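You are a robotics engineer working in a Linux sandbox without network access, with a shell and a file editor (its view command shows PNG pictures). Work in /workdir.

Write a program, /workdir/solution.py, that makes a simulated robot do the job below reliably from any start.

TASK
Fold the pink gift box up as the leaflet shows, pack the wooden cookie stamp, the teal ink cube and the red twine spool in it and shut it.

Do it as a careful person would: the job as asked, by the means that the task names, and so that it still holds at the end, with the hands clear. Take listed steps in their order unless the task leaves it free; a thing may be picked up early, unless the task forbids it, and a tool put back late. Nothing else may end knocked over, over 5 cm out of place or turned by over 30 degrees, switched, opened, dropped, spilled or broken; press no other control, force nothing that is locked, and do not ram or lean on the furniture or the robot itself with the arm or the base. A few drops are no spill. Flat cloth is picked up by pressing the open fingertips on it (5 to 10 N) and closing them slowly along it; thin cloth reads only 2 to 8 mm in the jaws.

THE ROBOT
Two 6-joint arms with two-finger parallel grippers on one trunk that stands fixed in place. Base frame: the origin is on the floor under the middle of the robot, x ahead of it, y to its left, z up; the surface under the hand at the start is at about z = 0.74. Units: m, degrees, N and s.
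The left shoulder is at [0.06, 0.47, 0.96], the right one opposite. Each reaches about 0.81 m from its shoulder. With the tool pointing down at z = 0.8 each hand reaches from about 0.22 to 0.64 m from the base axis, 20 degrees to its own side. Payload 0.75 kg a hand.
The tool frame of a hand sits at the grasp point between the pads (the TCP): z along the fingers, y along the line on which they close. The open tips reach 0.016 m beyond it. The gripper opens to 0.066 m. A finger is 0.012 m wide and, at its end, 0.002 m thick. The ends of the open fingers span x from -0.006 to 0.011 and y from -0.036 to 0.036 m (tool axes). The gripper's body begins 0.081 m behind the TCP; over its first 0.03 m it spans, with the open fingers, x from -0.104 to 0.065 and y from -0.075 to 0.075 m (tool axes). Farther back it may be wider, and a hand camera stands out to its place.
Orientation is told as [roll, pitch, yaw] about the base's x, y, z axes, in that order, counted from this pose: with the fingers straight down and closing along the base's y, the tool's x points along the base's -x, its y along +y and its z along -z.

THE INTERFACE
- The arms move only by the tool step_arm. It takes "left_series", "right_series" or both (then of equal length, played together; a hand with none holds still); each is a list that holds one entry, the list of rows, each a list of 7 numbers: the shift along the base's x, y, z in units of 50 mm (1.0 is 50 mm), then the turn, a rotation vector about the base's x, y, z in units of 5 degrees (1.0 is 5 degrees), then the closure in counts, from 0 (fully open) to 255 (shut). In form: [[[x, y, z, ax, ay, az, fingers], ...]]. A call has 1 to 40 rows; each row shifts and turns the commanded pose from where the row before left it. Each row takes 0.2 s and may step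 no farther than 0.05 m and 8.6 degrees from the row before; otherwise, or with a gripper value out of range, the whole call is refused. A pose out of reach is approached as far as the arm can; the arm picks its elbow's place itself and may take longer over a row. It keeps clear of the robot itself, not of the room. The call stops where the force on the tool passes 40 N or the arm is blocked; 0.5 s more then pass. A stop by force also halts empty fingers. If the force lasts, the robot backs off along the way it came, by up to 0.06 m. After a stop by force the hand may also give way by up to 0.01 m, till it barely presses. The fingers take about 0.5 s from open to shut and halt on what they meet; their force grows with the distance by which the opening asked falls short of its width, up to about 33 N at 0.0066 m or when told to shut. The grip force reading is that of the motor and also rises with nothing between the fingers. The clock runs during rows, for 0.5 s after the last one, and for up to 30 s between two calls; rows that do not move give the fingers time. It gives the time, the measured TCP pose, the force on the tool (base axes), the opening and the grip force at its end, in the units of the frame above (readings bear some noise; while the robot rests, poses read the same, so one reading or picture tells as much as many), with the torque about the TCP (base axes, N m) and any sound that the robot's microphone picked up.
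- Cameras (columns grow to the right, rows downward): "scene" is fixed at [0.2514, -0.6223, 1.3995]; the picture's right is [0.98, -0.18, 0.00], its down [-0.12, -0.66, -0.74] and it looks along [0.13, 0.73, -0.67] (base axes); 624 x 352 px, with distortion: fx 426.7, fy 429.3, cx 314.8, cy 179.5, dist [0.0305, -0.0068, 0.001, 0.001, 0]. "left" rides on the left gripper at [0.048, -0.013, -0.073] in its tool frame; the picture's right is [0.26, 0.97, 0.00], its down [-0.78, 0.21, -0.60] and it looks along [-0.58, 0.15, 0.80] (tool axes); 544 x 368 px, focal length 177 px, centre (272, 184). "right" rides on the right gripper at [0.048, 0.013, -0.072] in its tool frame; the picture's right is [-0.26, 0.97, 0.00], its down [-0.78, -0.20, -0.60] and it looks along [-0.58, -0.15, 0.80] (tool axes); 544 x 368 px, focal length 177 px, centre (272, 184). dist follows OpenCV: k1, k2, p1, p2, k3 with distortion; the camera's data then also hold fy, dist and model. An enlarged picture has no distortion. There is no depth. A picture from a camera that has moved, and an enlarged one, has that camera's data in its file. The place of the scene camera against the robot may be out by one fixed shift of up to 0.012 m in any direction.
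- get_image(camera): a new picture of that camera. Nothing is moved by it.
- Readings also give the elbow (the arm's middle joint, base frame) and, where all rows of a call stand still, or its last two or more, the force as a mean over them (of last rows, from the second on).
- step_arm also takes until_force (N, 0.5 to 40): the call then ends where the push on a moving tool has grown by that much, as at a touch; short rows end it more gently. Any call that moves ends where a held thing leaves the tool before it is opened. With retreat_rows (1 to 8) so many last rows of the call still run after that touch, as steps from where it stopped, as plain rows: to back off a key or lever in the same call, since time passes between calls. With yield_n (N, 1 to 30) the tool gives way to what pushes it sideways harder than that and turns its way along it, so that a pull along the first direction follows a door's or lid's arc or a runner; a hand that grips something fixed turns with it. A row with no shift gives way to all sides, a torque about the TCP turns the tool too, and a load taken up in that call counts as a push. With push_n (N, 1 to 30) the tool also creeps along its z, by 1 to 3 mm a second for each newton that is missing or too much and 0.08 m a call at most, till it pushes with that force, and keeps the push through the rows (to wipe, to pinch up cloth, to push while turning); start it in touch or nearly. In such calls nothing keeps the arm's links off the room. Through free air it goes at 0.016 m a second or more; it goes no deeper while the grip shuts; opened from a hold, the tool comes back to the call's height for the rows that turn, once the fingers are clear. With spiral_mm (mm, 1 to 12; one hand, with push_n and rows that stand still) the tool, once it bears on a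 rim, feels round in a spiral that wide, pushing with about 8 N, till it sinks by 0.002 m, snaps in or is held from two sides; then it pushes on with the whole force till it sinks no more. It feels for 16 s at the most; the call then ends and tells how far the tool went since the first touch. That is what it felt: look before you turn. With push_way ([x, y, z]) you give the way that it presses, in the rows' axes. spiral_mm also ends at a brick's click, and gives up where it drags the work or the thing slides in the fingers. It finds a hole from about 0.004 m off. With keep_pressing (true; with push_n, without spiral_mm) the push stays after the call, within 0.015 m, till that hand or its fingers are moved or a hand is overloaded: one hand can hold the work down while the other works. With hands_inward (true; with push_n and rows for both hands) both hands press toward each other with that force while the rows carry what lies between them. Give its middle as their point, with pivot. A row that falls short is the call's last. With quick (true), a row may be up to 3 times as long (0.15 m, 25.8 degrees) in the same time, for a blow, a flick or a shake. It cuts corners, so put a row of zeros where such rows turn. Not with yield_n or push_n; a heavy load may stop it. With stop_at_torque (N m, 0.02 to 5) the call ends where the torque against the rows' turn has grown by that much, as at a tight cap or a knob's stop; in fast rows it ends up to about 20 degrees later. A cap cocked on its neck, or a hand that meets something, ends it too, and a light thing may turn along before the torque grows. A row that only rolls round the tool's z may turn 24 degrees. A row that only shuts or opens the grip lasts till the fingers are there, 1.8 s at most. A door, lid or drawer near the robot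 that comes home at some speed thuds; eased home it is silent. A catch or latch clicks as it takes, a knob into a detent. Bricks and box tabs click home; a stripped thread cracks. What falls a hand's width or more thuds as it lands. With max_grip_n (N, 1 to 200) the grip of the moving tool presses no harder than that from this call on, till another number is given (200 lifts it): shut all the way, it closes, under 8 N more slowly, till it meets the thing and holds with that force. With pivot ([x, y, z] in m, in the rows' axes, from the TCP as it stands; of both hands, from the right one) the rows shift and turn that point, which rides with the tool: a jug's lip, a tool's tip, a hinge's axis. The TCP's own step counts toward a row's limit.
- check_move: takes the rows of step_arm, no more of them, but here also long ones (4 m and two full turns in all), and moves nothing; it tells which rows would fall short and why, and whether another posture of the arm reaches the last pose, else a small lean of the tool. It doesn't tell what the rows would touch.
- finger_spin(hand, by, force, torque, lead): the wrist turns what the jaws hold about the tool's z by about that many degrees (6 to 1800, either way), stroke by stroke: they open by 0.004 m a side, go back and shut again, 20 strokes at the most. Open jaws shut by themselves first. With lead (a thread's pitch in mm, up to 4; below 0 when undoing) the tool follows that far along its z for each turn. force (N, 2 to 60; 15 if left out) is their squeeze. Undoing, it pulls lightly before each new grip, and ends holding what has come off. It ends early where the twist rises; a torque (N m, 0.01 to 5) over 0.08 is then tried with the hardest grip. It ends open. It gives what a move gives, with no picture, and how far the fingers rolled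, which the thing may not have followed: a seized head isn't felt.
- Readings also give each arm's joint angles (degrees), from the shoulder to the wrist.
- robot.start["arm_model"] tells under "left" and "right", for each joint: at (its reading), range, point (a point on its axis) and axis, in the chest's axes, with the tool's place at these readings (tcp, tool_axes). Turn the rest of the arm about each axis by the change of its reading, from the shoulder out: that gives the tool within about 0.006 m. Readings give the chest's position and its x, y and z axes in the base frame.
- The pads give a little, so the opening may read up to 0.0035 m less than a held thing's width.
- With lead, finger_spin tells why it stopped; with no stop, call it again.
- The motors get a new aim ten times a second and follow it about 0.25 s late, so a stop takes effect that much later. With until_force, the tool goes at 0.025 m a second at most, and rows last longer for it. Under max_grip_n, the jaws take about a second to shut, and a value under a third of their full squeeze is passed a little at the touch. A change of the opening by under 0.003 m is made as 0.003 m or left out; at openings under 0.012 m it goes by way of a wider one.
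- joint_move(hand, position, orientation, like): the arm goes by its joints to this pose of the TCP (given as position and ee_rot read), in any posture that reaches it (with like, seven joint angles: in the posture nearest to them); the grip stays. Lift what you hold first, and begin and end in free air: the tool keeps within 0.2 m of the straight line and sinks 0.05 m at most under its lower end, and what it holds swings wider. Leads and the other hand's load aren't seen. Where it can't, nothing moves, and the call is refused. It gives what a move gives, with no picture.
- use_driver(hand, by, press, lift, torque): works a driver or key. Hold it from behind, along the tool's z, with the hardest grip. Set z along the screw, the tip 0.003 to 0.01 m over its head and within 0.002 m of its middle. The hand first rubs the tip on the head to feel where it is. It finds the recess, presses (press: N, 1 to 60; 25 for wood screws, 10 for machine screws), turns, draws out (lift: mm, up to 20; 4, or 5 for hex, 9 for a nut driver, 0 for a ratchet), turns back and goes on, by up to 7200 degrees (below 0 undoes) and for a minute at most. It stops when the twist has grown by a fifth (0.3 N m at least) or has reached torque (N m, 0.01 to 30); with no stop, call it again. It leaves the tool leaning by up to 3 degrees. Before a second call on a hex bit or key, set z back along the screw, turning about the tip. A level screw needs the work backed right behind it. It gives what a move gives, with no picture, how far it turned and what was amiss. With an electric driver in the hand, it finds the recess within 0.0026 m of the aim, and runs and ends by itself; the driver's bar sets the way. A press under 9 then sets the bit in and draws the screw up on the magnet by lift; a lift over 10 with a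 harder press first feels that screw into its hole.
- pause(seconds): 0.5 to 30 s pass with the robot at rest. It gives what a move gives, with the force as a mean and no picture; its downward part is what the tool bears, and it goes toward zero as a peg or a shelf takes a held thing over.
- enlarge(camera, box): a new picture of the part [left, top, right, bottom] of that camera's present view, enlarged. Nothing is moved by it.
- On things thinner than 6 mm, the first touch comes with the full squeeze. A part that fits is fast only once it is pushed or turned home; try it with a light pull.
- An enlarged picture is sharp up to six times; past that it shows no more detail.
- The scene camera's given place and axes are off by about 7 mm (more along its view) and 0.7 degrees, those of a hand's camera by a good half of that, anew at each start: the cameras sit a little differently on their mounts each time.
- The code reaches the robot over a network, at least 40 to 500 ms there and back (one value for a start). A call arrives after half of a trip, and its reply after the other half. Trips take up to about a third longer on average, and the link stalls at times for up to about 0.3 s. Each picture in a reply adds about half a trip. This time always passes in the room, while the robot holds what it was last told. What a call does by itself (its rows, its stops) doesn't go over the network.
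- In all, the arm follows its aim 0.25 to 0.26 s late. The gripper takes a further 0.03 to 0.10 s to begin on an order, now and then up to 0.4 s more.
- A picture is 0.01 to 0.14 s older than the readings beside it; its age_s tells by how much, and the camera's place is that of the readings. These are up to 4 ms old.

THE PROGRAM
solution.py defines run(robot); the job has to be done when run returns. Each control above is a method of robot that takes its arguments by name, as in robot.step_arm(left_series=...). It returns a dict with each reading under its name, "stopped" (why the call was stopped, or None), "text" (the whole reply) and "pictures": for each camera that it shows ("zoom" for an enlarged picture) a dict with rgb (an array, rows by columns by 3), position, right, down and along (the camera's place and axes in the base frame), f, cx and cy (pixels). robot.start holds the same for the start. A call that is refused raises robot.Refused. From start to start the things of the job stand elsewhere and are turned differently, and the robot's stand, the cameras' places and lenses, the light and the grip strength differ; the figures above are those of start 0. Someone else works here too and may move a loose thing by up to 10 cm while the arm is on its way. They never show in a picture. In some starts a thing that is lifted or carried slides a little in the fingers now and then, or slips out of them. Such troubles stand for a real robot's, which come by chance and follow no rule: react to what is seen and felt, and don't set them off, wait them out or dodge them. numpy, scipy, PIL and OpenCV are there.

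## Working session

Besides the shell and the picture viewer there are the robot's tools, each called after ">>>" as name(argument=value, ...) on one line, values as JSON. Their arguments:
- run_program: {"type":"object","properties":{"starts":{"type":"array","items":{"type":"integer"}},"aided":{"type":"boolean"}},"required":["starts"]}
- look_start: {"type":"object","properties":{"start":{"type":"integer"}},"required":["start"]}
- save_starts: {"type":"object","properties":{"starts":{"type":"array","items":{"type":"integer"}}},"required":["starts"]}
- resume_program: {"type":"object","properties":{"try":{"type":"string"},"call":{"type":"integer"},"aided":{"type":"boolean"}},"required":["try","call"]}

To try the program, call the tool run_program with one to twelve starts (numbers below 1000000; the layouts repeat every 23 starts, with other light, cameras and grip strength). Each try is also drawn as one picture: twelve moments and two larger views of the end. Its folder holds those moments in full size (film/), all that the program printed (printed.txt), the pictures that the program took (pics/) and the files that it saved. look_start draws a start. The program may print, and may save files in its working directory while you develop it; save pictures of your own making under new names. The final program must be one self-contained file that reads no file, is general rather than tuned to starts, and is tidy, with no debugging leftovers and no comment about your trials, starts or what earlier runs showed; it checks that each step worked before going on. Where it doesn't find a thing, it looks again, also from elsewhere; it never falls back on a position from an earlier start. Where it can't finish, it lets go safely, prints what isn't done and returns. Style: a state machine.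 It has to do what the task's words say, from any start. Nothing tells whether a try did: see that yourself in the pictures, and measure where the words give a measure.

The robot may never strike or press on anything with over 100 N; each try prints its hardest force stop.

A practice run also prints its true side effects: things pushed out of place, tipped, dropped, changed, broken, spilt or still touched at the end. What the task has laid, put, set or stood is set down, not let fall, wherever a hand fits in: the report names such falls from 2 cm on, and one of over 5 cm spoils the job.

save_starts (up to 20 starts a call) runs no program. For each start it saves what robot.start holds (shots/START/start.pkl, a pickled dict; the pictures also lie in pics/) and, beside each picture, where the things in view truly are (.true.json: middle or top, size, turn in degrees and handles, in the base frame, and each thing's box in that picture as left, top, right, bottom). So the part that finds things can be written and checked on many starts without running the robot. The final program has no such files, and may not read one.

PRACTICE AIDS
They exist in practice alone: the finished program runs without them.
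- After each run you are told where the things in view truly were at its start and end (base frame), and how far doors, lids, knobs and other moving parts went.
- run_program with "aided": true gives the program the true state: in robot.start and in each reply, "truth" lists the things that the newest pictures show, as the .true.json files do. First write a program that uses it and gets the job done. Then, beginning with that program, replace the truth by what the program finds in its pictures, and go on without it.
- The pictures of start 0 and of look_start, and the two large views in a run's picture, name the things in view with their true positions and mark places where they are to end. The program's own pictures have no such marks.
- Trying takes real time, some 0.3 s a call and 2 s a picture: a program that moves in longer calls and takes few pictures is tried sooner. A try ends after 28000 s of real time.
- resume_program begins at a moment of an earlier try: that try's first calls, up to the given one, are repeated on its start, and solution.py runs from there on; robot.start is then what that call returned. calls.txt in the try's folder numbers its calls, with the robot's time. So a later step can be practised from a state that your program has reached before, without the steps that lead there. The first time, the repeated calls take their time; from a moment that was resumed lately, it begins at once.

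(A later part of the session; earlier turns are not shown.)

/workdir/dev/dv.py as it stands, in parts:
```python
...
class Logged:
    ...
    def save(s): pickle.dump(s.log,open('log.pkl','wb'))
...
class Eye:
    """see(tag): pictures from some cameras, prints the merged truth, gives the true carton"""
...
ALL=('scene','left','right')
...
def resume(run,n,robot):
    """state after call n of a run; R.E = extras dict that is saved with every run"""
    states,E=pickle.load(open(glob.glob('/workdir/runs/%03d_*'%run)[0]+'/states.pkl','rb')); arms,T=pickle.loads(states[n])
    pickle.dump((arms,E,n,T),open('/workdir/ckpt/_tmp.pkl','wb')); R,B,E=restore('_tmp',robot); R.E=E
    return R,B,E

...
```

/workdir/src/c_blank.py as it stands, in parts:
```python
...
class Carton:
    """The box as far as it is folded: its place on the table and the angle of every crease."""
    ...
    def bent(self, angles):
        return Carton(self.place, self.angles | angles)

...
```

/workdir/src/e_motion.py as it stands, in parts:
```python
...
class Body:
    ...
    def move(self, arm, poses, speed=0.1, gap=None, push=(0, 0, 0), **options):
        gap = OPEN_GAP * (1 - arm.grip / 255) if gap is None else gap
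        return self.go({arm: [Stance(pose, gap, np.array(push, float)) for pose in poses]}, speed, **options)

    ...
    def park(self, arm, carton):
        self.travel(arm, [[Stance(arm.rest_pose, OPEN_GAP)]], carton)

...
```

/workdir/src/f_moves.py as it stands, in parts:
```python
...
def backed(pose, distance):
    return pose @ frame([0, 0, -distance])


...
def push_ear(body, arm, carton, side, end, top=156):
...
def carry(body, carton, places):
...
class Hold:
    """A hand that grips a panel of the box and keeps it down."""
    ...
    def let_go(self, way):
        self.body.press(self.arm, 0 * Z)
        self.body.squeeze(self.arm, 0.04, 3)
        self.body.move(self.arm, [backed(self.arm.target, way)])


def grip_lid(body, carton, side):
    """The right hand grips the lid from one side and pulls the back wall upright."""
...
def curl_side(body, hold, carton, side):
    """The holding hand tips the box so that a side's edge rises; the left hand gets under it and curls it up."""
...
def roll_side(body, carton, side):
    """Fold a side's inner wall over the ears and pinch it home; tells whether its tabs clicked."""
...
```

```bash
cd /workdir; cat src/f_moves.py
```

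```text
def leaning(heading, lean):
    """Direction from the fingertips to the wrist."""
    return turn(Z, heading) @ turn(Y, lean) @ Z


def hand_at(place, point, wrist, closing, finger=0.0):
    """Tip frame for a point (mm) and directions in a frame; finger is that point's offset on the closing line."""
    axes = tool_axes(-np.asarray(wrist, float), np.asarray(closing, float))
    return place @ frame(np.asarray(point, float) * MM, axes) @ frame([0, -finger, 0])


def raised(pose, height):
    return frame(height * Z) @ pose


def pinching(carton, name, along, hand, lean, gap, x, height=0.0):
    """One fingertip stands on the card at a flap's crease, the other lies outward of it."""
    height += 1.5 + 2 * np.sin(np.radians(max(-lean, 0)))
    return Stance(hand_at(carton.crease(name), (x, along, height), leaning(0, lean), hand * X, -hand * gap / 2), gap)


def pinch_courses(carton, name, length, along, roll):
    x = max(length * np.cos(np.radians(carton.angles[name])) - 63.3, -5)
    for hand in (1, -1):
        steps = [(2, x, 45), (2, x + 3, 25), (2, x + 1, 5), (2, x, 5), (2, x, 0), (-roll / 2, x, 0), (-roll, x, 0)]
        yield [pinching(carton, name, along, hand, lean, OPEN_GAP, x, height) for lean, x, height in steps]


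def pinch_up(body, carton, name, length, along, roll):
    """Lift a flap a little: the outer fingertip pinches its edge, and the hand rolls in about the inner one."""
    arm, crease, load = body.left, carton.crease(name), -24 * Z
    course = body.travel(arm, pinch_courses(carton, name, length, along, roll), carton, list(PANELS))
    hand = np.sign(course[0].pose[:3, 1] @ crease[:3, 0])
    body.go({arm: course[1:3]}, 0.08)
    body.go({arm: course[3:4]}, 0.1)
    body.settle(arm)
    body.go({arm: course[4:5]}, 0.02)
    body.press(arm, load)
    body.squeeze(arm, 0, 6, max_grip_n=6)
    gap = arm.gap
    x = (apply(inverse(crease), arm.pose[:3, 3])[0] - gap / 2) / MM
    rolling = [pinching(carton, name, along, hand, -lean, gap, x).pose for lean in (0, 2, *np.linspace(4, roll, 6))]
    body.move(arm, rolling, 0.05, push=load)
    body.call("pause", seconds=3)
    held = arm.gap > 0.04
    body.squeeze(arm, OPEN_GAP, 3)
    body.move(arm, [raised(arm.target, 0.003), pinching(carton, name, along, hand, 0, OPEN_GAP, x + 4, 45).pose])
    return held


def backed(pose, distance):
    return pose @ frame([0, 0, -distance])


def hook_courses(carton, top, lean=6):
    """One fingertip comes down behind the lifted front wall (second stance), hooks it and folds it over."""
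    def lifting(angle):
        """The wall's edge keeps its place on the pad, where it could not slide."""
        return 58.5 * slope(angle) - (60 * np.sin(np.radians(rest)) - 2) * leaning(0, lean)

    rest = carton.angles["front"]
    tips = [(69, 0, 50), (67, 0, 2), *(lifting(angle) for angle in np.linspace(rest, 80, 6)),
            *(turn(Y, -angle) @ [46, 0, -2.5] for angle in np.linspace(85, top, 8))]
    gaps = [OPEN_GAP] * 8 + list(np.linspace(OPEN_GAP, 0.03, 8))
    for hand in (1, -1):
        yield [Stance(hand_at(carton.crease("front"), tip, leaning(0, lean), hand * X, hand * gap / 2), gap)
               for tip, gap in zip(tips, gaps)]


def flap_courses(carton, side):
    """The open fingertips come down on a flat side."""
    s = sign_of(side)
    for heading, lean, x, hand in product((90, 70, 50, 110), (30, 20), (0, 14), (1, -1)):
        pose = hand_at(carton.base, (x, s * 182, 3), leaning(s * heading, lean), hand * turn(Z, s * heading) @ Y)
        yield [Stance(raised(pose, height), OPEN_GAP) for height in (0.04, 0.006, 0)]


def hold_down(body, carton, side, force=18):
    arm = body.arms[side]
    course = body.travel(arm, flap_courses(carton, side), carton, side_panels_of(side)[:3])
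    body.go({arm: course[1:2]}, 0.1)
    body.go({arm: course[2:]}, 0.02)
    body.press(arm, -force * Z)


def hand_axes(heading, lean, roll):
    """Tool axes for a hand that leans toward a heading; at no roll the fingers close in the plane of the lean."""
    return turn(Z, heading) @ turn(Y, lean) @ turn(Z, roll - 90) @ DOWN


FINGER_EDGES = np.array([(*(finger_size(depth) * turn(Z, angle)[:2, 0]), -depth)
                         for depth in range(0, 60, 2) for angle in range(0, 360, 30)]) * MM


def against(carton, name, point, axes):
    """The shut hand's tip frame over a point (mm) of a flap, with the fingers just touching its outer face."""
    flap = carton.flap(name)
    pose = frame(apply(flap, np.array([*point, 0]) * MM), carton.base[:3, :3] @ axes)
    beyond, height = carton.beside(name, apply(pose, FINGER_EDGES))
    return frame(-flap[:3, 2] * (height[beyond < 0].max() + CARD / 2)) @ pose


def sign_of(side):
    return 1 if side == "left" else -1


def ear_courses(carton, side, end, top=152):
    """The shut fingertips get behind an ear, low down, swing it in (to the ninth stance) and let it come back."""
    name, s = f"{side} {end} ear", sign_of(side)
    point = (45, -15 * np.sign(carton.crease(name)[2, 1]))
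    angles = [*np.linspace(carton.angles[name], top, 7), top - 25, top - 55]
    shares = np.clip(np.array(angles) / top, 0, 1)
    states = [carton.bent({name: angle, end: (1 - k) * carton.angles[end] + k * 92}) for angle, k in zip(angles, shares)]
    choices = {"back": ((62, 75), (110, 128, 146), (32, 40, 48), (24, 36)),
               "front": ((110, 140), (72, 90), (8, 20, 32), (30, 42))}[end]
    for h0, h1, l0, l1, roll, twist in product(*choices, (0, 180), (0, 35, -35)):
        poses = [against(state, name, point, hand_axes(s * (h0 + k * (h1 - h0)), l0 + k * (l1 - l0), roll + twist))
                 for state, k in zip(states, shares)]
        first, last = (frame(-0.012 * states[k].flap(name)[:3, 2]) @ poses[k] for k in (0, -1))
        yield [Stance(pose, 0) for pose in (backed(first, 0.05), first, *poses, backed(last, 0.05))]


def grip_courses(carton, side, along):
    """The fingers come down on the front wall, one on each side."""
    s = sign_of(side)
    for lean in (20, 30):
        pose = hand_at(carton.flap("front"), (33, -s * along, 0), turn(Z, -s * lean) @ X, -s * Z)
        yield [Stance(backed(pose, 0.06), 0.04), Stance(pose, 0.04)]


def slope(angle):
    """Direction in a crease's frame, so many degrees up from outward."""
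    return turn(Y, -angle) @ X


def on_inner(outer, curl, radius, off=1.5):
    """A point (mm, in the outer wall's crease frame) over the inner wall, for two angles of the rolled side."""
    inner = outer + curl
    return 63.1 * slope(outer) + 6.6 * slope(outer + curl / 2) + radius * slope(inner) + off * slope(inner - 90)


def side_stance(carton, side, tip, lean, gap, finger, hand, twist=0):
    """A hand that leans outward over a side, its lower (-1) or upper (1) fingertip at a point."""
    crease, s = carton.crease(side + " outer"), sign_of(side)
    return Stance(hand_at(crease, tip + [0, 14 * s, 0], turn(X, -8 * s) @ leaning(0, lean),
                          hand * turn(Z, twist) @ slope(-lean), -hand * finger * gap / 2), gap)


def curl_courses(carton, side, lean=45, overlap=22):
    """The lower finger slips under a side's raised edge (third stance), then curls the side up and inward."""
    def lifting(outer, curl):
        if outer + curl < 90 - lean:
            return on_inner(outer, curl, 61) - overlap * leaning(0, lean)
        return on_inner(outer, curl, 61 - overlap, 2.5)

    shapes = [(12, 6), (22, 13), (32, 21), (45, 31), (60, 42), (76, 53), (90, 66)]
    tips = np.array([(152, 0, 60), (144, 0, 18), *(lifting(*shape) for shape in shapes)])
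    for hand in (1, -1):
        yield [side_stance(carton, side, tip, lean, OPEN_GAP, -1, hand) for tip in tips]


def roll_courses(carton, side, radius=42):
    """The upper fingertip folds the inner wall over, the lower one backs the outer wall, and they close on both.
    Closing while the hand leans inward keeps the tabs off the floor; leaning further drives them into their slots."""
    outer, curl = carton.angles[side + " outer"], carton.angles[side + " top"] + carton.angles[side + " inner"]
    for first_lean, twist, hand in product((30, 22), (0, 7, -7), (1, -1)):
        def pushing(outer, curl, off=3):
            return side_stance(carton, side, on_inner(outer, curl, radius, off), first_lean, OPEN_GAP, 1, hand, twist)

        def pinching(curl, lean):
            tip = on_inner(90, curl, radius)
            gap = max((2 - tip[0]) / np.cos(np.radians(lean)), ([-1, 0, 64] - tip) @ slope(-lean))
            return side_stance(carton, side, tip, lean, gap * MM, 1, hand, twist)

        first = pushing(outer, curl, 22)
        yield Course(
            start=[first._replace(pose=backed(first.pose, 0.05))], near=[first],
            push=[pushing(*shape) for shape in np.linspace((outer, curl), (90, 85), 6)],
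            fold=[pinching(*shape) for shape in np.linspace((100, first_lean), (145, -12), 6)],
            close=[pinching(*shape) for shape in np.linspace((155, -12), (180, -8), 4)],
            seat=[pinching(180, lean) for lean in (-4, -17)])


def wing_courses(carton, top=144):
    """The stances, stage by stage, in which the left hand raises the back wall by the lifted wing."""
    def swung(angle):
        keys = (0, 45, 70, 105, 135)
        lid, wing = np.interp(angle, keys, (0, 0, 0, 0, -3)), np.interp(angle, keys, (45, 30, 19, 6, 0))
        return carton.bent({"back": angle, "lid": lid, "left wing": wing})

    resting = carton.bent({"back": 78, "lid": 0, "left wing": 0})
    for skew, hand in product((-18, -9, 0), (1, -1)):
        def under(x, z):
            return Stance(hand_at(carton.crease("left wing"), (x, -12, z), leaning(1.1 * skew, 45),
                                  hand * leaning(1.1 * skew, -45), -hand * 0.015), 0.03)

        def holding(state, out=0.0, gap=0.0):
            pose = hand_at(state.flap("left wing"), (36, -12, 0), turn(Z, skew) @ X, hand * Z)
            return Stance(backed(pose, out), gap)

        yield Course(
            start=[under(80, 50)], down=[under(64, 3)], grip=[under(44, 2), holding(swung(0))],
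            swing=[holding(swung(angle)) for angle in np.linspace(9, top, 15)],
            back=[*(holding(swung(angle)) for angle in (130, 115, 100, 88)), holding(resting)],
            leave=[holding(resting, out, 0.04) for out in (0, 0.04)])


def raise_back_wall(body, carton):
    arm = body.left
    course = body.travel(arm, wing_courses(carton), carton, ["left wing", "lid", "tuck", "back"], 19)
    body.go({arm: course.down}, 0.08)
    body.go({arm: course.grip}, 0.04, max_grip_n=30)
    body.squeeze(arm, 0, 5)
    if arm.gap < 0.0012:
        body.go({arm: course.grip[:1] + course.down + course.start}, 0.06)
        return False
    body.go({arm: course.swing}, 0.06)
    body.call("pause", seconds=5)
    body.go({arm: course.back}, 0.06)
    body.squeeze(arm, 0.04, 3)
    body.go({arm: course.leave}, 0.1)
    return True


def hook_front_wall(body, carton, top=170):
    """Fold the lifted front wall far over, so that it springs back to upright."""
    arm = body.left
    course = body.travel(arm, hook_courses(carton, top), carton, ["front", "base", "left front ear", "right front ear"])
    body.go({arm: course[1:2]}, 0.08)
    body.go({arm: course[2:]}, 0.04)
    body.call("pause", seconds=6)
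    body.go({arm: course[8:-1][::-1]}, 0.06)
    body.move(arm, [raised(arm.target, 0.06)])


def drag_courses(carton, places):
    """The upright fingertips come down on the flat left side (third stance) and take the box through some places."""
    for heading in (0, 180):
        poses = [hand_at(lying(*place), (0, 138, 3), Z, turn(Z, heading) @ X) for place in (carton.place, *places)]
        yield [Stance(pose, OPEN_GAP) for pose in (raised(poses[0], 0.04), raised(poses[0], 0.006), *poses)]


def drag(body, carton, places, force=22):
    arm = body.left
    course = body.travel(arm, drag_courses(carton, places), carton, side_panels_of("left")[:3], 3)
    body.go({arm: course[1:2]}, 0.1)
    body.settle(arm)
    body.go({arm: course[2:3]}, 0.02)
    body.press(arm, -force * Z)
    stances = []
    for old, new in zip(course[2:], course[3:]):
        way = (new.pose - old.pose)[:3, 3]
        push = -force * Z + 0.45 * force * way / max(np.linalg.norm(way), 0.005)
        stances += [Stance(blend(old.pose, new.pose, share), OPEN_GAP, push) for share in (0.05, 1)]
    body.go({arm: stances}, 0.05)
    body.press(arm, -force * Z)
    body.move(arm, [raised(arm.target, 0.003), raised(arm.target, 0.04)])


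def push_ear(body, arm, carton, side, end, top=156):
    course = body.travel(arm, ear_courses(carton, side, end, top), carton, [f"{side} {end} ear"])
    body.go({arm: course[1:2]}, 0.08)
    body.settle(arm)
    body.go({arm: course[2:9]}, 0.04)
    body.call("pause", seconds=4)
    body.go({arm: course[9:]}, 0.04)


def lid_courses(carton, side):
    """The fingers reach over a wing, one on each face, as far as the lid."""
    s = sign_of(side)
    for pitch, hand in product((10, 22), (1, -1)):
        pose = hand_at(carton.flap("lid"), (48, s * 55, 0), turn(Z, -s * pitch) @ Y * s, hand * Z)
        yield [Stance(backed(pose, 0.1), 0.05), Stance(pose, 0.05)]


def carry_courses(carton, places):
    """The fingers come down over the tuck, grip the lid, draw it upright and slide the box through some places."""
    stops = [carton.place]
    for place in places:
        stops += list(np.linspace(stops[-1], place, int(abs(place[2] - stops[-1][2]) / 0.4) + 2)[1:])
    leant = apply(inverse(carton.base) @ carton.flap("lid"), [0.12, 0, 0])[0] / MM
    for lean, hand in product((0, 22, 45, -22), (1, -1)):
        def holding(place, x, z, gap=0.0, out=0.0):
            pose = hand_at(lying(*place), (x, 1.2 * lean, z), leaning(90, lean), hand * X)
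            return Stance(backed(pose, out), gap)

        yield Course(start=[holding(stops[0], leant, 153, OPEN_GAP, 0.1)], down=[holding(stops[0], leant, 153, OPEN_GAP)],
                     upright=[holding(stops[0], 68, 153, 0.012)],
                     carry=[*(holding(stop, 70, 156) for stop in stops), holding(stops[-1], 70, 153)],
                     leave=[holding(stops[-1], leant, 153, OPEN_GAP, out) for out in (0, 0.1)])


def carry(body, carton, places):
    arm = body.left
    course = body.travel(arm, carry_courses(carton, places), carton, ["lid", "tuck", "left wing", "right wing"], 2)
    body.go({arm: course.down}, 0.08)
    body.go({arm: course.upright}, 0.04)
    body.settle(arm)
    body.squeeze(arm, 0, 6, max_grip_n=30)
    body.go({arm: course.carry}, 0.06)
    body.squeeze(arm, 0.012, 3)
    body.go({arm: course.leave}, 0.1)


class Hold:
    """A hand that grips a panel of the box and keeps it down."""

    def __init__(self, body, arm, carton, panel):
        self.body, self.arm, self.carton, self.panel = body, arm, carton, panel
        self.grasp = inverse(carton.panel(panel)) @ arm.target

    def pose(self, carton):
        return carton.panel(self.panel) @ self.grasp

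    def take(self, poses, force=0, speed=0.05):
        self.body.move(self.arm, poses, speed, gap=0, push=-force * Z)

    def let_go(self, way):
        self.body.press(self.arm, 0 * Z)
        self.body.squeeze(self.arm, 0.04, 3)
        self.body.move(self.arm, [backed(self.arm.target, way)])


def grip_lid(body, carton, side):
    """The right hand grips the lid from one side and pulls the back wall upright."""
    arm = body.right
    course = body.travel(arm, lid_courses(carton, side), carton, ["lid", side + " wing"])
    body.go({arm: course[1:]}, 0.06)
    body.settle(arm)
    body.squeeze(arm, 0, 7, max_grip_n=30)
    hold = Hold(body, arm, carton, "lid")
    body.press(arm, -12 * Z)
    angles = np.linspace((carton.angles["back"], carton.angles["lid"]), (91, -2), 4)
    hold.take([hold.pose(carton.bent({"back": back, "lid": lid})) for back, lid in angles], 12, 0.03)
    return hold


def side_panels_of(side):
    return [f"{side} {name}" for name in ("outer", "top", "inner", "front ear", "back ear")]


def curl_side(body, hold, carton, side):
    """The holding hand tips the box so that a side's edge rises; the left hand gets under it and curls it up."""
    arm, s = body.left, sign_of(side)
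    course = body.travel(arm, curl_courses(carton, side), carton, side_panels_of(side))
    level, pivot = hold.arm.target, carton.base @ frame([0, -s * 0.0933, 0])
    hold.take([pivot @ frame(axes=turn(X, s * 10)) @ inverse(pivot) @ level], 0, 0.03)
    body.go({arm: course[1:2]}, 0.06)
    body.settle(arm)
    body.go({arm: course[2:3]}, 0.04)
    hold.take([level], 12, 0.03)
    body.go({arm: course[3:]}, 0.04)
    body.call("pause", seconds=4)
    body.go({arm: course[5:-1][::-1]}, 0.05)
    body.move(arm, [frame(carton.base[:3, 1] * s * 0.04 + 0.03 * Z) @ arm.target])


def roll_side(body, carton, side):
    """Fold a side's inner wall over the ears and pinch it home; tells whether its tabs clicked."""
    arm, clicks = body.left, body.clicks
    course = body.travel(arm, roll_courses(carton, side), carton, side_panels_of(side))
    body.go({arm: course.near}, 0.06)
    body.settle(arm)
    body.go({arm: course.push + course.fold}, 0.04, max_grip_n=200)
    body.go({arm: course.close}, 0.03)
    for force in (8, 14, 20):
        body.squeeze(arm, 0, 4)
        body.go({arm: [course.seat[1]._replace(gap=0, push=-force * Z)]}, 0.02)
        if body.clicks >= clicks + 2:
            break
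        body.press(arm, 0 * Z)
        body.go({arm: course.seat[:1]}, 0.03)
    body.press(arm, 0 * Z)
    body.squeeze(arm, 0.035, 3)
    body.move(arm, [course.seat[0].pose, backed(course.seat[0].pose, 0.08)], 0.08)
    return body.clicks > clicks
```

```bash
cd /workdir; cat dev/dv.py dev/geo.py dev/dry.py dev/at.py dev/parts.py dev/show.py; echo ------; cat solution.py; echo -----; cat tmp/main6.py
```

```text
"""Development harness: loads the source parts, logs calls."""
import glob, pickle, sys, os
for _f in sorted(glob.glob('/workdir/src/[a-x]_*.py')): exec(compile(open(_f).read(),_f,'exec'))
from lab import montage
np.set_printoptions(precision=2,suppress=True,linewidth=200)
SHORT=lambda n:n.replace('pink gift box ','').replace('pink gift box','box').replace('left ','L').replace('right ','R').replace(' wall','').replace(' ','_')
class Logged:
    def __init__(s,robot): s.r=robot; s.start=robot.start; s.Refused=robot.Refused; s.log=[('start',{},robot.start)]; s.T={}; s.n=0; s.note(robot.start)
    def note(s,r):
        s.seen={SHORT(t['name']):t for t in r.get('truth',[])}; s.T.update(s.seen)
    def __getattr__(s,name):
        def f(**kw):
            r=getattr(s.r,name)(**kw); s.log.append((name,kw,r)); s.n+=1; s.note(r)
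            if r.get('stopped'): print('  [%d] stopped:'%s.n,r['stopped'][:150])
            if 'out of reach' in r.get('text',''): print('  [%d] REACH'%s.n,r['text'].split('out of reach')[1].split('(')[1][:80])
            for k in r:
                if 'sound' in k or 'hear' in k or 'mic' in k: print('  [%d] SOUND'%s.n,k,r[k])
            return r
        return f
    def angles(s): return ' '.join('%s=%.1f'%(n,t['now']) for n,t in s.seen.items() if 'now' in t and abs(t['now'])>.25)+(' | box %s yaw %.0f tilt %s'%(s.seen['box']['centre'],s.seen['box']['yaw']+90,s.seen['box']['tilt']) if 'box' in s.seen else '')
    def save(s): pickle.dump(s.log,open('log.pkl','wb'))
def zoom_at(B,sc,P,size):
    v=View(sc); (u,w_),d=v.project(np.array(P,float)); w=size*v.focal[0]/d/2; h=w*352/624
    u=np.clip(u,w,624-w); w_=np.clip(w_,h,352-h)
    return B.call('enlarge',camera='scene',box=[float(x) for x in(u-w,w_-h,u+w,w_+h)])['pictures']['zoom']
def pics(run,sel=None):
    log=pickle.load(open(run+'/log.pkl','rb'))
    return [p['rgb'] for l in log[1:] for k,p in l[2].get('pictures',{}).items() if sel is None or k in sel]
def lastrun(): return sorted(glob.glob('/workdir/runs/*'))[-1]
os.makedirs('/workdir/ckpt',exist_ok=True)
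def checkpoint(name,R,B,**extra):
    pickle.dump((B.arms,extra,R.n,R.T),open('/workdir/ckpt/%s.pkl'%name,'wb')); print('CKPT',name,os.path.basename(os.getcwd()),R.n)
def tray_block(t): return (lying(*t['centre'][:2],np.radians(t['yaw'])),np.array([.05,.125,.024]))
def restore(name,robot):
    R=Logged(robot); arms,extra,R.n,T=pickle.load(open('/workdir/ckpt/%s.pkl'%name,'rb')); R.T={**T,**R.T}
    B=Body.__new__(Body); B.clicks=0; B.robot=R; B.arms=arms; B.left,B.right=arms['left'],arms['right']
    for a in arms.values():
        a.chain.upright=a.chain.links(np.zeros(6))
        if not hasattr(a,'strain'): a.strain=np.zeros(6); a.push=np.zeros(3)
    B.blocks=[tray_block(R.T['narrow_kit_tray'])] if 'narrow_kit_tray' in R.T else []
    return R,B,extra
def hand(box,p,az,tilt,roll=0):
    """tip at p (mm, box frame, z from table); body leans toward azimuth az by tilt; roll 0: closing line in the lean plane."""
    return box@frame(np.array(p,float)*MM,turn(Z,az)@turn(Y,tilt)@turn(Z,roll-90)@DOWN)
def finger(T,gap,which=1):
    """pose such that the finger at tool y=which*gap/2 has its inner tip edge at T."""
    return T@frame([0,-which*gap/2,0])
def rel(box,arm): return apply(inverse(box),arm.pose[:3,3])*1e3
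def cal_quick(R,B):
    b=R.T['box']; place=np.array([*b['centre'][:2],np.radians(b['yaw']+90)]); box=lying(*place); views=[]
    B.move(B.left,[frame([.33,.35,.95],DOWN)],.2)
    for arm,sg in((B.right,-1),(B.left,1)):
        E=[]
        for (x,y,z,yaw,tx,ty) in [(0,60,180,-45,0,0),(0,90,130,-90,10,0),(30,100,110,-20,-30,0),(60,120,150,-120,-20,10),(-10,60,100,30,-20,0),(50,150,90,-70,-45,0),(0,80,120,10,0,-25),(80,60,140,-60,-15,25)]:
            if sg<0: y+=20; tx-=12
            T=box@frame(np.array([x,sg*y,z])*MM,turn(X,sg*tx)@turn(Y,ty)@turn(Z,sg*yaw)@DOWN)
            try: B.move(arm,[T],.15)
            except Trouble as e: continue
            B.call('pause',seconds=.5); views.append(B.look(arm.side)); E.append((arm.pose-arm.target)[:3,3])
        arm.command[:3,3]+=np.mean(E,0); print('err',np.mean(E,0)*1e3,np.std(E,0)*1e3)
        B.move(arm,[frame([.35,sg*.3,.95],DOWN)],.2)
    place,med,used=calibrate([B.left,B.right],views,place); print(place*[1e3,1e3,57.3],med,len(used))
    return place
def true_box(R,place0,b0):
    b=R.T['box']; 
    if 'Lfront_ear' in R.seen and 0: pass
    return lying(place0[0]+b['centre'][0]-b0['centre'][0],place0[1]+b['centre'][1]-b0['centre'][1],place0[2]+np.radians(b['yaw']-b0['yaw']))
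CENTRES={'front':(-90.3,0),'back':(90.6,0),'lid':(179.3,0),'tuck':(265.5,0),'base':(0,0)}
for _s,_k in(('left',1),('right',-1)):
    for _n,_c in {'front ear':(-89.1,116.2),'back ear':(89.1,116.2),'outer':(0,124.9),'top':(0,159.8),'inner':(0,194.1),'wing':(180,106)}.items(): CENTRES[_s+' '+_n]=(_c[0],_k*_c[1])
def tname(n): return {'tuck':'tuck_flap','base':'box'}.get(n) or n.replace('left ','L').replace('right ','R').replace('wing','lid_wing').replace('top','wall_top').replace(' ','_')
def truth(R,gauge=None):
    ang={n:R.T[tname(n)]['now'] for n in PANELS if n!='base' and tname(n) in R.T}
    b=R.seen.get('box',R.T['box']); c=Carton([0,0,0],ang); names=[n for n in PANELS if tname(n) in R.seen and all(p is None or tname(p) in R.seen for p in chain_of(n))]
    if len(names)<3: x=np.r_[b['centre'][:2],np.radians(b['yaw']+90)]
    else:
        A=np.array([apply(c.panel(n),np.r_[CENTRES[n],0]*MM)[:2] for n in names]); W=np.array([R.seen[tname(n)]['centre'][:2] for n in names])
        a,w=A-A.mean(0),W-W.mean(0); yaw=np.arctan2((a[:,0]*w[:,1]-a[:,1]*w[:,0]).sum(),(a*w).sum())
        x=np.r_[W.mean(0)-rotation([0,0,yaw])[:2,:2]@A.mean(0),yaw]
    if gauge is not None:
        x=np.r_[apply(gauge,[x[0],x[1],0])[:2],x[2]+np.arctan2(gauge[1,0],gauge[0,0])]
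    return Carton(x,ang)
def chain_of(n):
    p=PANELS[n][0]
    return [] if p in(None,'base') else [p]+chain_of(p)
def gauge_of(R,place): return lying(*place)@inverse(truth(R).base)
def brief(R):
    c=truth(R); b=R.seen.get('box',{})
    return ' '.join('%s=%.0f'%(n,t['now']) for n,t in R.seen.items() if 'now' in t and abs(t['now'])>1.5)+' |%.0f %.0f %.1f'%tuple(c.place*[1e3,1e3,57.3])+(' tilt%d'%b['tilt'] if b.get('tilt') else '')
ABBR={'front':'F','back':'B','lid':'lid','tuck':'tuck'}
for _s in('left','right'):
    for _n,_a in{'front ear':'fe','back ear':'be','outer':'o','top':'t','inner':'i','wing':'w'}.items(): ABBR[_s+' '+_n]=_s[0].upper()+_a
class Eye:
    """see(tag): pictures from some cameras, prints the merged truth, gives the true carton"""
    def __init__(s,R,B,G): s.R,s.B,s.G=R,B,G; s.last={}
    def __call__(s,tag='',cams=('scene',),full=False):
        seen={}
        for c in cams: s.B.look(c); seen.update(s.R.seen)
        ex=getattr(s,'expect',None)
        if ex:
            for n,a in ex.angles.items():
                if n!='base' and tname(n) not in seen and tname(n) in s.R.T: s.R.T[tname(n)]=dict(s.R.T[tname(n)],now=a)
        s.expect=None; s.R.seen=seen; c=truth(s.R,s.G); b=seen.get('box',{}); out=[]
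        for n,a in c.angles.items():
            if n in ABBR and tname(n) in seen and (full and abs(a)>1.5 or abs(a-s.last.get(n,0))>1.5): out.append('%s=%.0f'%(ABBR[n],a)); s.last[n]=a
        print('[%d]'%s.R.n,tag,' '.join(out),'|%.0f %.0f %.1f'%tuple(c.place*[1e3,1e3,57.3]),'tilt%d'%b['tilt'] if b.get('tilt') else '')
        return c
ALL=('scene','left','right')
import copy
_body_call=Body.call
def _snap_call(self,name,**kw):
    r=_body_call(self,name,**kw); R=self.robot
    if isinstance(R,Logged): R.__dict__.setdefault('states',{})[R.n]=pickle.dumps((self.arms,R.T))
    return r
Body.call=_snap_call
def _save(s):
    pickle.dump(s.log,open('log.pkl','wb')); pickle.dump((s.__dict__.get('states',{}),s.__dict__.get('E',{})),open('states.pkl','wb'))
Logged.save=_save
def resume(run,n,robot):
    """state after call n of a run; R.E = extras dict that is saved with every run"""
    states,E=pickle.load(open(glob.glob('/workdir/runs/%03d_*'%run)[0]+'/states.pkl','rb')); arms,T=pickle.loads(states[n])
    pickle.dump((arms,E,n,T),open('/workdir/ckpt/_tmp.pkl','wb')); R,B,E=restore('_tmp',robot); R.E=E
    return R,B,E

_choose=Body.choose
def why(B,arm,course,carton,touched=()):
    """posture cost and the tightest places of a course"""
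    cost,P=arm.chain.postures([s.pose for s in course]); o=B.other(arm)
    C=np.array([arm_balls(arm,q,s.gap) for q,s in zip(P,course)]); rooms={}
    for n in PANELS if carton else ():
        if n not in touched:
            b,h=carton.beside(n,C); rooms[n]=np.hypot(np.maximum(b,0),h)-CARD/2
    rooms['other']=(cdist(C.reshape(-1,3),arm_balls(o,o.aim,o.gap))-ARM_RADII).min(1).reshape(len(P),-1)-.012
    rooms['table']=np.where(ARM_RADII>.01,C[...,2]-TABLE,1)
    A=np.array([arm_balls(arm,q-arm.offset,OPEN_GAP) for q in P]); rooms['stand']=np.maximum(A[...,0]-STAND[0],A[...,2]-STAND[1])-GUARD
    for k,(p,h) in enumerate(B.blocks): rooms['block%d'%k]=(np.abs(apply(inverse(p),C))-h).max(-1)
    def part(j): return 'fing%d'%-(HAND_BALLS[j,2]*1e3) if j<36 else 'rail' if j<46 else 'd405' if j<54 else 'cam' if j<56 else 'body' if j<59 else 'arm'
    out=[]
    for n,r in rooms.items():
        r=r-ARM_RADII; i,j=np.unravel_index(r.argmin(),r.shape); out.append((r.min(),'%s/%s@%d:%.0f'%(n,part(j),i,r.min()*1e3)))
    d=[np.linalg.norm(np.subtract(*arm.chain.links(x)[1][[4,1]])) for x in P]
    slack=np.degrees(np.minimum(P-arm.chain.limits[:,0],arm.chain.limits[:,1]-P)).min()
    return 'post %.2f (d%.2f pitch%.0f slack%.0f) '%(cost,max(d),np.degrees(np.abs(P[:,4])).min(),slack)+' '.join(t for r,t in sorted(out)[:3] if r<.012)
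def _loud_choose(self,arm,courses,carton,touched=(),still=None):
    r=_choose(self,arm,courses,carton,touched,still)
    if self.cost>.6 and isinstance(self.robot,Logged): print('  cost %.1f'%self.cost,arm.side,list(touched)[:1],why(self,arm,r[0],carton,touched))
    return r
Body.choose=_loud_choose
def trace_steps(R,B,G,arm,stances,names,ref,speed=.04):
    """one call per stance; prints angles, box place, tip in the ref frame (mm), lag and force"""
    for k,st in enumerate(stances):
        B.go({arm:[st]},speed); c=truth(R,G); I=inverse(ref)
        print(k,' '.join('%s=%.0f'%(ABBR[n],R.seen[tname(n)]['now']) for n in names if tname(n) in R.seen),'|%.0f %.0f %.0f'%tuple(c.place*[1e3,1e3,57.3]),
              'tip',np.round(apply(I,arm.pose[:3,3])*1e3).astype(int),'lag',np.round(I[:3,:3]@(arm.pose-arm.target)[:3,3]*1e3).astype(int),'F',np.round(I[:3,:3]@arm.force).astype(int),'g%.0f'%(arm.gap*1e3))
"""Geometric clearance checker and wireframe views (dev only)."""
from dv import *
def _box(lo,hi,step=7):
    ax=[np.linspace(a,b,max(2,int((b-a)/step)+1)) for a,b in zip(lo,hi)]
    P=np.stack(np.meshgrid(*ax,indexing='ij'),-1).reshape(-1,3)
    return P[((P==lo)|(P==hi)).any(1)]
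BOXES={'rail':([-32,-75,-131],[28,75,-97]),'d405':([-106,-25,-150],[-55,25,-97]),'mount':([-60,-20,-150],[-30,20,-110]),'cam':([28,-30,-125],[63,30,-92]),'body':([-37,-35,-215],[33,35,-131])}
BODY={k:_box(*map(np.array,v)) for k,v in BOXES.items()}
def finger_pts(g):
    P=[]
    for d in np.r_[0:52:3,52:97:7]:
        k=min(d/52,1); w,t=6+24*k,2+25*k
        for s in(1,-1):
            for x in np.linspace(-w,w,2+int(w/2.5)): P+=[(x,s*(g/2),-d),(x,s*(g/2+t),-d)]
            for y in np.linspace(0,t,2+int(t/4)): P+=[(-w,s*(g/2+y),-d),(w,s*(g/2+y),-d)]
    return np.array(P)
_F={}
def parts(T,gap):
    g=round(gap*1e3); 
    if g not in _F: _F[g]=finger_pts(g)
    F=_F[g]; d={'tip':F[F[:,2]>-26],'finger':F[F[:,2]<=-26],**BODY}
    return {k:apply(T,v*MM) for k,v in d.items()}
def poly_dist(P,C):
    a=C; b=np.roll(C,-1,0); d=b-a
    t=np.clip(((P[:,None]-a)*d).sum(2)/(d*d).sum(1),0,1); D=np.linalg.norm(P[:,None]-a-t[...,None]*d,axis=2).min(1)
    ins=(((a[:,1]>P[:,None,1])!=(b[:,1]>P[:,None,1]))&(P[:,None,0]<a[:,0]+(P[:,None,1]-a[:,1])*d[:,0]/(d[:,1]+1e-12))).sum(1)%2==1
    return np.where(ins,0,D)
def clearance(T,gap,car,other=None,skip=(),lim=12):
    """list of (mm, hand part, obstacle) under lim"""
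    out=[]; H=parts(T,gap)
    inv={n:inverse(car.panel(n)) for n in PANELS} if car else {}
    for k,P in H.items():
        if k!='tip': out.append(((P[:,2].min()-TABLE)*1e3,k,'table'))
        out.append((np.maximum(P[:,0]-.15,P[:,2]-.83).min()*1e3,k,'stand'))
        for n,I in inv.items():
            if (k,n) in skip or n in skip: continue
            L=apply(I,P)*1e3; L=L[np.abs(L[:,2])<lim+2]
            if len(L): out.append((np.hypot(poly_dist(L[:,:2],np.array(PANELS[n][3],float)),L[:,2]).min()-1.5,k,n))
    if other is not None:
        from scipy.spatial import cKDTree
        O=cKDTree(np.vstack(list(parts(*other).values())))
        for k,P in H.items(): out.append((O.query(P,distance_upper_bound=.05)[0].min()*1e3-4,k,'other'))
    return sorted(o for o in out if o[0]<lim)
def fmt(c): return ' '.join('%s/%s:%.0f'%(k,n,d) for d,k,n in c[:5])
START=pickle.load(open('/workdir/shots/16/start.pkl','rb'))
def reach(side,poses,q=None):
    A=Arm(START,side); out=[]
    if q is None: q=A.chain.postures(poses)[1][0]
    if q is None: q=A.q
    for T in poses:
        here=A.chain.forward(q)
        for k in range(1,4): q,_=A.chain.solve(blend(here,T,k/4),q)
        q,m=A.chain.solve(T,q); out.append((m*1e3,np.degrees(q),np.degrees(np.minimum(q-A.chain.limits[:,0],A.chain.limits[:,1]-q)).min()))
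    return out
def draw(items,path='/workdir/tmp/a.png',size=420,views=((200,25),(270,10),(180,89))):
    ims=[]
    for car,hands in items:
        for az,el in views:
            R=turn(Z,az)@turn(Y,-el); c=apply(car.base,[0,0,.08]); im=np.full((size,size,3),255,np.uint8)
            pr=lambda P:np.int32(np.c_[size/2+((P-c)@R[:,1])*size/.55,size/2-((P-c)@R[:,2])*size/.55])
            for n in PANELS: cv2.polylines(im,[pr(apply(car.panel(n),np.c_[np.array(PANELS[n][3])*MM,np.zeros(len(PANELS[n][3]))]))],1,(200,0,90),1,cv2.LINE_AA)
            for (T,g),col in zip(hands,((0,0,200),(0,130,0))):
                for k,P in parts(T,g).items(): cv2.polylines(im,[cv2.convexHull(pr(P))],1,col,1,cv2.LINE_AA)
            ims.append(im)
    montage(ims,len(views)*(1 if len(items)<3 else 2),path,1)
def check(side,stances,cars,other=None,skip=(),q=None,lim=10):
    """prints reach and clearance for each stance; cars: one Carton or one per stance"""
    rs=reach(side,[s.pose for s in stances],q); A=Arm(START,side)
    for k,(s,(m,qq,mg)) in enumerate(zip(stances,rs)):
        car=cars[k] if isinstance(cars,list) else cars; o=other[k] if isinstance(other,list) else other
        w=A.chain.links(np.radians(qq))[1]; d=np.linalg.norm(w[4]-w[1])
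        print('%d %s d%.2f q%s %s'%(k,'MISS%.0f'%m if m>1 else '',d,np.int32(qq),fmt(clearance(s.pose,s.gap,car,o and (o.pose,o.gap),skip,lim))))
    return np.radians(rs[-1][1])

class _R:
    start=START
def dry_body(): return Body(_R())
def put(B,arm,st):
    arm.aim=arm.chain.solve(st.pose,arm.chain.postures([st.pose])[1][0])[0]; arm.gap=st.gap
def describe(car,T):
    A=car.base[:3,:3].T@T[:3,:3]; w=-A[:,2]; h=np.degrees(np.arctan2(w[1],w[0])); l=np.degrees(np.arccos(w[2])); r=hand_axes(h,l,0).T@A
    return 'h%.0f l%.0f r%.0f'%(h,l,-np.degrees(np.arctan2(r[1,0],r[0,0])))
def report(B,arm,courses,car,touched=(),idx=(1,-2)):
    t=time.time(); c,q=B.choose(arm,courses,car,touched); cost,P=arm.chain.postures([s.pose for s in c]); room=B.clearances(arm,P,[s.gap for s in c],car,touched)
    d=[np.linalg.norm(np.subtract(*arm.chain.links(x)[1][[4,1]])) for x in P]
    return c,'cost %.2f %s d%.2f pitch%.0f room%.0f (%.1fs)'%(B.cost,'>'.join(describe(car,c[i].pose) for i in idx),max(d),np.degrees(np.abs(P[:,4])).min(),room.min()*1e3,time.time()-t)
"""Dry run of solution.py against a kinematic stand-in (perfect tracking, no physics), to catch crashes and reach errors."""
import sys,pickle,copy,time; sys.path.insert(0,'/workdir/dev')
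import dv,os
from dv import *
os.chdir('/workdir/tmp')
class Fake:
    class Refused(Exception): pass
    start=pickle.load(open('/workdir/shots/16/start.pkl','rb'))
    def __getattr__(s,name):
        def f(**kw):
            for k in('left_series','right_series'):
                if k in kw:
                    r=np.array(kw[k][0]); assert len(r)<=40
                    a,b=np.linalg.norm(r[:,:3],axis=1).max(),np.linalg.norm(r[:,3:6],axis=1).max()*5
                    if a>1 or b>8.6: print('!! ROW TOO LONG',a,b)
                    s.rows+=len(r)
            c=kw.get('camera','scene')
            return {'left_gripper_force':0,'right_gripper_force':0,'text':'','stopped':None,'pictures':{c:s.start['pictures'][c],'zoom':s.start['pictures'][c]}}
        return f
    rows=0
_call=Body.call
def call(self,name,**kw):
    r=_call(self,name,**kw)
    for a in self.arms.values():
        a.q=a.aim-a.offset; a.gap=min(.066,max(.003,.066*(1-a.grip/255))) if not (kw.get("max_grip_n",99)<10 or getattr(a,"soft",0) and a.grip==255 and "max_grip_n" not in kw) else .062
        if 'max_grip_n' in kw: a.soft=kw['max_grip_n']<10
    return r
Body.call=call
def _see(s,tag='',*a,**k):
    c=truth(s.R,s.G); c=getattr(s,'expect',None) or c
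    return c
Eye.__call__=_see; Logged.save=lambda s:None
dv.checkpoint=lambda *a,**k:None
import runpy; t=time.time(); F=Fake(); runpy.run_path('/workdir/solution.py')['run'](F); print('dry ok %.1fs rows %d'%(time.time()-t,F.rows))
"""at.py run side calls...: force and tracking error after some calls."""
import sys; sys.path.insert(0,'/workdir/dev')
from dv import *
a=sys.argv[1:]; d=glob.glob('/workdir/runs/%03d_*'%int(a[0]))[0]; S,E=pickle.load(open(d+'/states.pkl','rb')); log=pickle.load(open(d+'/log.pkl','rb')); n0=min(S)-1
for n in map(int,a[2:]):
    arms,T=pickle.loads(S[n]); A=arms[a[1]]; r=log[n-n0][2]
    print(n,log[n-n0][0],'err',(A.pose-A.target)[:3,3]*1e3,'F',A.force,'T',r.get(a[1]+'_wrist_torque'),'gap %.1f'%(A.gap*1e3),' '.join('%s=%.1f'%(SHORT(t['name']),t['now']) for t in r.get('truth',[]) if abs(t.get('now',0))>1.5))
"""parts.py run name,name calls...: true centres (mm over table) of some parts after some calls."""
import sys; sys.path.insert(0,'/workdir/dev')
from dv import *
a=sys.argv[1:]; d=glob.glob('/workdir/runs/%03d_*'%int(a[0]))[0]; S,E=pickle.load(open(d+'/states.pkl','rb')); log=pickle.load(open(d+'/log.pkl','rb')); n0=min(S)-1
for n in map(int,a[2:]):
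    r=log[n-n0][2]; T={SHORT(t['name']):t for t in r.get('truth',[])}; arms,_=pickle.loads(S[n])
    print(n,log[n-n0][0],' '.join('%s:z%.0f,%s'%(k,(T[k]['centre'][2]-.74)*1e3,T[k].get('now',T[k].get('tilt'))) for k in a[1].split(',') if k in T),'Lz%.0f'%((arms['left'].pose[2,3]-.74)*1e3),'Rerr',np.round((arms['right'].pose-arms['right'].target)[:3,3]*1e3,1),'%.1f'%apart(arms['right'].pose,arms['right'].target)[1])
import sys; sys.path.insert(0,'/workdir/dev')
from dv import *
# usage: show.py cams idx cols scale [run]
a=sys.argv[1:]; run=a[4] if len(a)>4 else lastrun()
ims=pics(run,a[0].split(',')); print(len(ims),'pictures')
if len(a)>1 and a[1]!='all': ims=[ims[int(i)] for i in a[1].split(',')] if ':' not in a[1] else eval('ims[%s]'%a[1])
montage([(255*(i/255)**.75).astype(np.uint8) for i in ims],int(a[2]) if len(a)>2 else 3,'/workdir/tmp/a.png',float(a[3]) if len(a)>3 else .7)
------
import sys; sys.path.insert(0,'/workdir/dev')
from dv import *
def run(robot):
    R,B,E=resume(46,263,robot); see=Eye(R,B,E['G']); D=np.array([1,1,np.pi/180])
    try:
        L,Rt=B.left,B.right
        car=see('start',('scene','left'),True); N=['left outer','left top','left inner','front','back']
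        hand=np.sign(L.target[:3,1]@car.crease('left outer')[:3,0])
        def st(lean,gap,z=22,push=0,shut=False):
            x=1.5+(64-z)*np.tan(np.radians(max(-lean,0)))
            return Stance(hand_at(car.crease('left outer'),np.array([x,12,z]),turn(X,-5)@leaning(0,lean),hand*slope(-lean),hand*gap*MM/2),0 if shut else gap*MM,-push*Z)
        B.go({L:[st(3,36,30)]},.03)
        M=lambda a:car.base@frame([0,0,0],turn(Z,a))@inverse(car.base)
        B.go({L:[Stance(M(a)@L.target,.036) for a in(-8,-16,-24)],Rt:[Stance(M(a)@Rt.target,0,-4*Z) for a in(-8,-16,-24)]},.04); B.press(Rt,-12*Z)
        see.expect=Carton(car.place-[0,0,.42],car.angles); car=see('turned',('scene','left')); cr=car.crease('left outer')
        trace_steps(R,B,E['G'],L,[st(-12,42,26),st(-12,30),st(-12,24),st(-12,19),st(-10,15),st(-8,10,shut=True)],N,cr,.03)
        B.squeeze(L,0,5); print([l[2]['text'][:150] for l in R.log if 'click' in l[2].get('text','')]); see(('shut',L.gap),('scene','left'))
        trace_steps(R,B,E['G'],L,[st(-8,10,push=8,shut=True),st(-14,10,push=8,shut=True)],N,cr,.03)
        print([l[2]['text'][:150] for l in R.log if 'click' in l[2].get('text','')])
        B.call('pause',seconds=2); B.press(L,0*Z); B.squeeze(L,.05,4); see('open',ALL)
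    finally: R.save()
-----
import sys; sys.path.insert(0,'/workdir/dev')
from dv import *
def run(robot):
    R,B,E=resume(39,105,robot); see=Eye(R,B,E['G']); D=np.array([1,1,np.pi/180])
    try:
        L,Rt=B.left,B.right; F=(.368,.245,-32)*D
        see.expect=truth(R,E['G']).bent({'back':75}); car=see('start',('scene','left'))
        hold_down(B,car,'right')
        for k in range(2):
            print(pinch_up(B,car,'front',62.7,-15,22)); see.expect=car.bent({'front':12}); car=see('pinch',('scene','left'))
        hook_front_wall(B,car,170); see.expect=car.bent({'front':88,'left front ear':-30,'right front ear':-30}); car=see('front',ALL)
        if car.angles['front']<70: return
        B.move(Rt,[raised(Rt.target,.06)])
        hold=grip_lid(B,car,'right'); see.expect=car.bent({'back':90}); car=see(('lid',Rt.gap),ALL)
        for end in('back','front'):
            push_ear(B,L,car,'left',end); see.expect=car.bent({f'left {end} ear':85}); car=see('ear',ALL)
        curl_side(B,hold,car,'left'); see.expect=car.bent({'left outer':50,'left top':23}); car=see('curled',ALL)
        roll_side(B,car,'left'); see(('shut',L.gap),ALL)
        B.call('pause',seconds=2); B.squeeze(L,.04,4); see('open',ALL)
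    finally: R.save()
```

```bash
cd /workdir; cat > solution.py <<'EOF'
import sys; sys.path.insert(0,'/workdir/dev')
from dv import *
def run(robot):
    R,B,E=resume(48,287,robot); see=Eye(R,B,E['G']); D=np.array([1,1,np.pi/180])
    try:
        L,Rt=B.left,B.right
        car=see('start',('scene',),True)
        B.move(L,[backed(L.target,.09)],.08)
        Hold(B,Rt,car,'lid').let_go(.1); B.park(Rt,car)
        see.expect=car.bent({'back':85}); car=see('free',('scene','left'),True)
        S2=(.375,.22,-188)*D
        carry(B,car,[S2]); see.expect=Carton(S2,car.angles); car=see('turned',ALL,True)
        hold=grip_lid(B,car,'left'); see.expect=car.bent({'back':90}); car=see(('lid',Rt.gap),ALL)
        for end in('back','front'):
            push_ear(B,L,car,'right',end); see.expect=car.bent({f'right {end} ear':85}); car=see('ear',ALL)
        curl_side(B,hold,car,'right'); see.expect=car.bent({'right outer':50,'right top':23}); car=see('curled',ALL)
        print(roll_side(B,car,'right'),B.clicks); see('rolled',ALL,True)
    finally: R.save()
EOF
python3 dev/dry.py
```

```text
  cost 0.9 left ['right front ear'] post 0.06 (d0.53 pitch50 slack22) right back ear/fing32@10:1 front/fing64@8:6
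False 0
dry ok 2.4s rows 461
```

>>> resume_program(try="048_start16", call=287, aided=true)

```text
start 16: the program ran to its end; ended at 584 s after 89 calls; force stops 2, the hardest at 69 N; side effects: none; picture: runs/049_start16/film.png
truly, at the start (base frame, m): pink gift box middle [0.382, 0.183, 0.741], turned -91.0 degrees; wooden cookie stamp middle [0.462, -0.18, 0.753], turned 105.0 degrees; pink gift box inside top [0.386, 0.183, 0.743], turned -91.0 degrees; teal ink cube middle [0.389, -0.199, 0.753], turned 105.0 degrees; red twine spool middle [0.317, -0.219, 0.753], turned 105.0 degrees; pink gift box front wall middle [0.292, 0.184, 0.741], turned to 0.0 degrees (shut 90.0, open 0.0); narrow kit tray middle [0.389, -0.199, 0.745], turned 105.0 degrees; pink gift box right front ear middle [0.292, 0.068, 0.741], turned to -0.0 degrees (shut 90.0, open 0.0); pink gift box right outer wall middle [0.381, 0.058, 0.741], turned to -0.0 degrees (shut 90.0, open 0.0); pink gift box right wall top middle [0.38, 0.023, 0.741], turned to 0.0 degrees (shut 90.0, open 0.0); pink gift box back wall middle [0.473, 0.182, 0.741], turned to -0.0 degrees (shut 90.0, open 0.0); pink gift box left front ear middle [0.294, 0.3, 0.741], turned to -0.0 degrees (shut 90.0, open 0.0); pink gift box right inner wall middle [0.38, -0.011, 0.741], turned to 0.0 degrees (shut 90.0, open 0.0); pink gift box right back ear middle [0.47, 0.066, 0.741], turned to 0.0 degrees (shut 90.0, open 0.0); pink gift box left outer wall middle [0.383, 0.308, 0.741], turned to -0.0 degrees (shut 90.0, open 0.0); pink gift box left wall top middle [0.384, 0.343, 0.741], turned to 0.0 degrees (shut 90.0, open 0.0)
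truly, at the end (base frame, m): pink gift box middle [0.343, 0.126, 0.741], turned 95.0 degrees; wooden cookie stamp middle [0.462, -0.18, 0.753], turned 105.0 degrees; pink gift box inside top [0.339, 0.126, 0.743], turned 95.0 degrees; teal ink cube middle [0.389, -0.199, 0.753], turned 105.0 degrees; red twine spool middle [0.317, -0.219, 0.753], turned 105.0 degrees; pink gift box right lid wing middle [0.276, 0.226, 0.863], turned to 0.0 degrees (shut 90.0, open 0.0); pink gift box right front ear middle [0.402, 0.246, 0.772], turned to -25.3 degrees (shut 90.0, open 0.0); pink gift box tuck flap middle [0.287, 0.121, 0.947], turned to 0.1 degrees (shut 90.0, open 0.0); pink gift box right outer wall middle [0.331, 0.25, 0.742], turned to 0.0 degrees (shut 90.0, open 0.0); pink gift box right back ear middle [0.274, 0.236, 0.772], turned to 0.9 degrees (shut 90.0, open 0.0); pink gift box front wall middle [0.402, 0.132, 0.773], turned to 89.2 degrees (shut 90.0, open 0.0); pink gift box lid middle [0.286, 0.121, 0.862], turned to 0.2 degrees (shut 90.0, open 0.0); pink gift box right wall top middle [0.328, 0.285, 0.742], turned to 0.7 degrees (shut 90.0, open 0.0); pink gift box back wall middle [0.284, 0.12, 0.773], turned to 90.7 degrees (shut 90.0, open 0.0); pink gift box right inner wall middle [0.324, 0.319, 0.742], turned to 0.8 degrees (shut 90.0, open 0.0); pink gift box left lid wing middle [0.3, 0.017, 0.863], turned to 11.6 degrees (shut 90.0, open 0.0)
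truly, parts that move: pink gift box front wall turns from 90 (shut) to 0 (open) degrees: 0 at the start, 0 to 89.2 on the way, 89.2 at the end; pink gift box right front ear turns from 90 (shut) to 0 (open) degrees: -0 at the start, -33 to -0 on the way, -25.3 at the end; pink gift box right outer wall turns from 90 (shut) to 0 (open) degrees: -0 at the start, -0 to -0 on the way, 0 at the end; pink gift box right wall top turns from 90 (shut) to 0 (open) degrees: 0 at the start, 0 to 0.8 on the way, 0.7 at the end; pink gift box back wall turns from 90 (shut) to 0 (open) degrees: -0 at the start, -0 to 91.2 on the way, 90.7 at the end; pink gift box left front ear turns from 90 (shut) to 0 (open) degrees: -0 at the start, -0 to 89.5 on the way, 89.5 at the end; pink gift box right inner wall turns from 90 (shut) to 0 (open) degrees: 0 at the start, 0 to 0.9 on the way, 0.8 at the end; pink gift box right back ear turns from 90 (shut) to 0 (open) degrees: 0 at the start, -1.2 to 0.9 on the way, 0.9 at the end
[288] start F=88 B=91 lid=4 Lfe=90 Lbe=90 Lo=90 Lt=80 Li=99 Lw=12 |367 247 -56.6 tilt2
  [293] REACH row 12: the arm can't take that pose from this posture; short by 0.007 m and 2.0
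[295] free F=88 B=91 lid=-0 Lfe=90 Lbe=90 Lo=90 Lt=80 Li=99 Lw=12 |382 254 -55.0 
[308] turned F=88 B=91 Lfe=90 Lbe=90 Lo=90 Lt=80 Li=99 Lw=12 Rfe=-33 |368 223 171.5 
  [309] REACH row 10: the arm is stretched; short by 0.008 m and 4.0 degrees)
right joints all
  [311] REACH row 1: joint 2 at its end 
[317] ('lid', 0.0)  |368 223 171.5 
[328] ear  |377 118 167.3 
[339] ear Rfe=-25 |342 125 -174.6 
[354] curled  |342 125 -174.6 
  cost 8.9 left ['right outer'] post 0.00 (d0.45 pitch31 slack34) table/fing46@1:-20 other/cam@13:-19 front/fing64@19:9
  [356] stopped: stopped in row 4 (left hand): the force on the tool passed its limit at 69 N (the readings are from after the stop); the commanded pose is now the mea
  [357] stopped: stopped in row 3 (left hand): the force on the tool passed its limit at 48 N (the readings are from after the stop); the commanded pose is now the mea
  [358] REACH row 27: the arm would meet the other arm; short by 0.004 m and 1.0 degrees)
righ
  [360] REACH row 1: the arm would meet the other arm; short by 0.004 m and 3.0 degrees)
right
  [361] REACH row 1: the arm would meet the other arm; short by 0.007 m and 1.0 degrees)
right
False 0
[376] rolled F=89 B=91 Lw=12 Rfe=-25 |342 125 -174.8
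```

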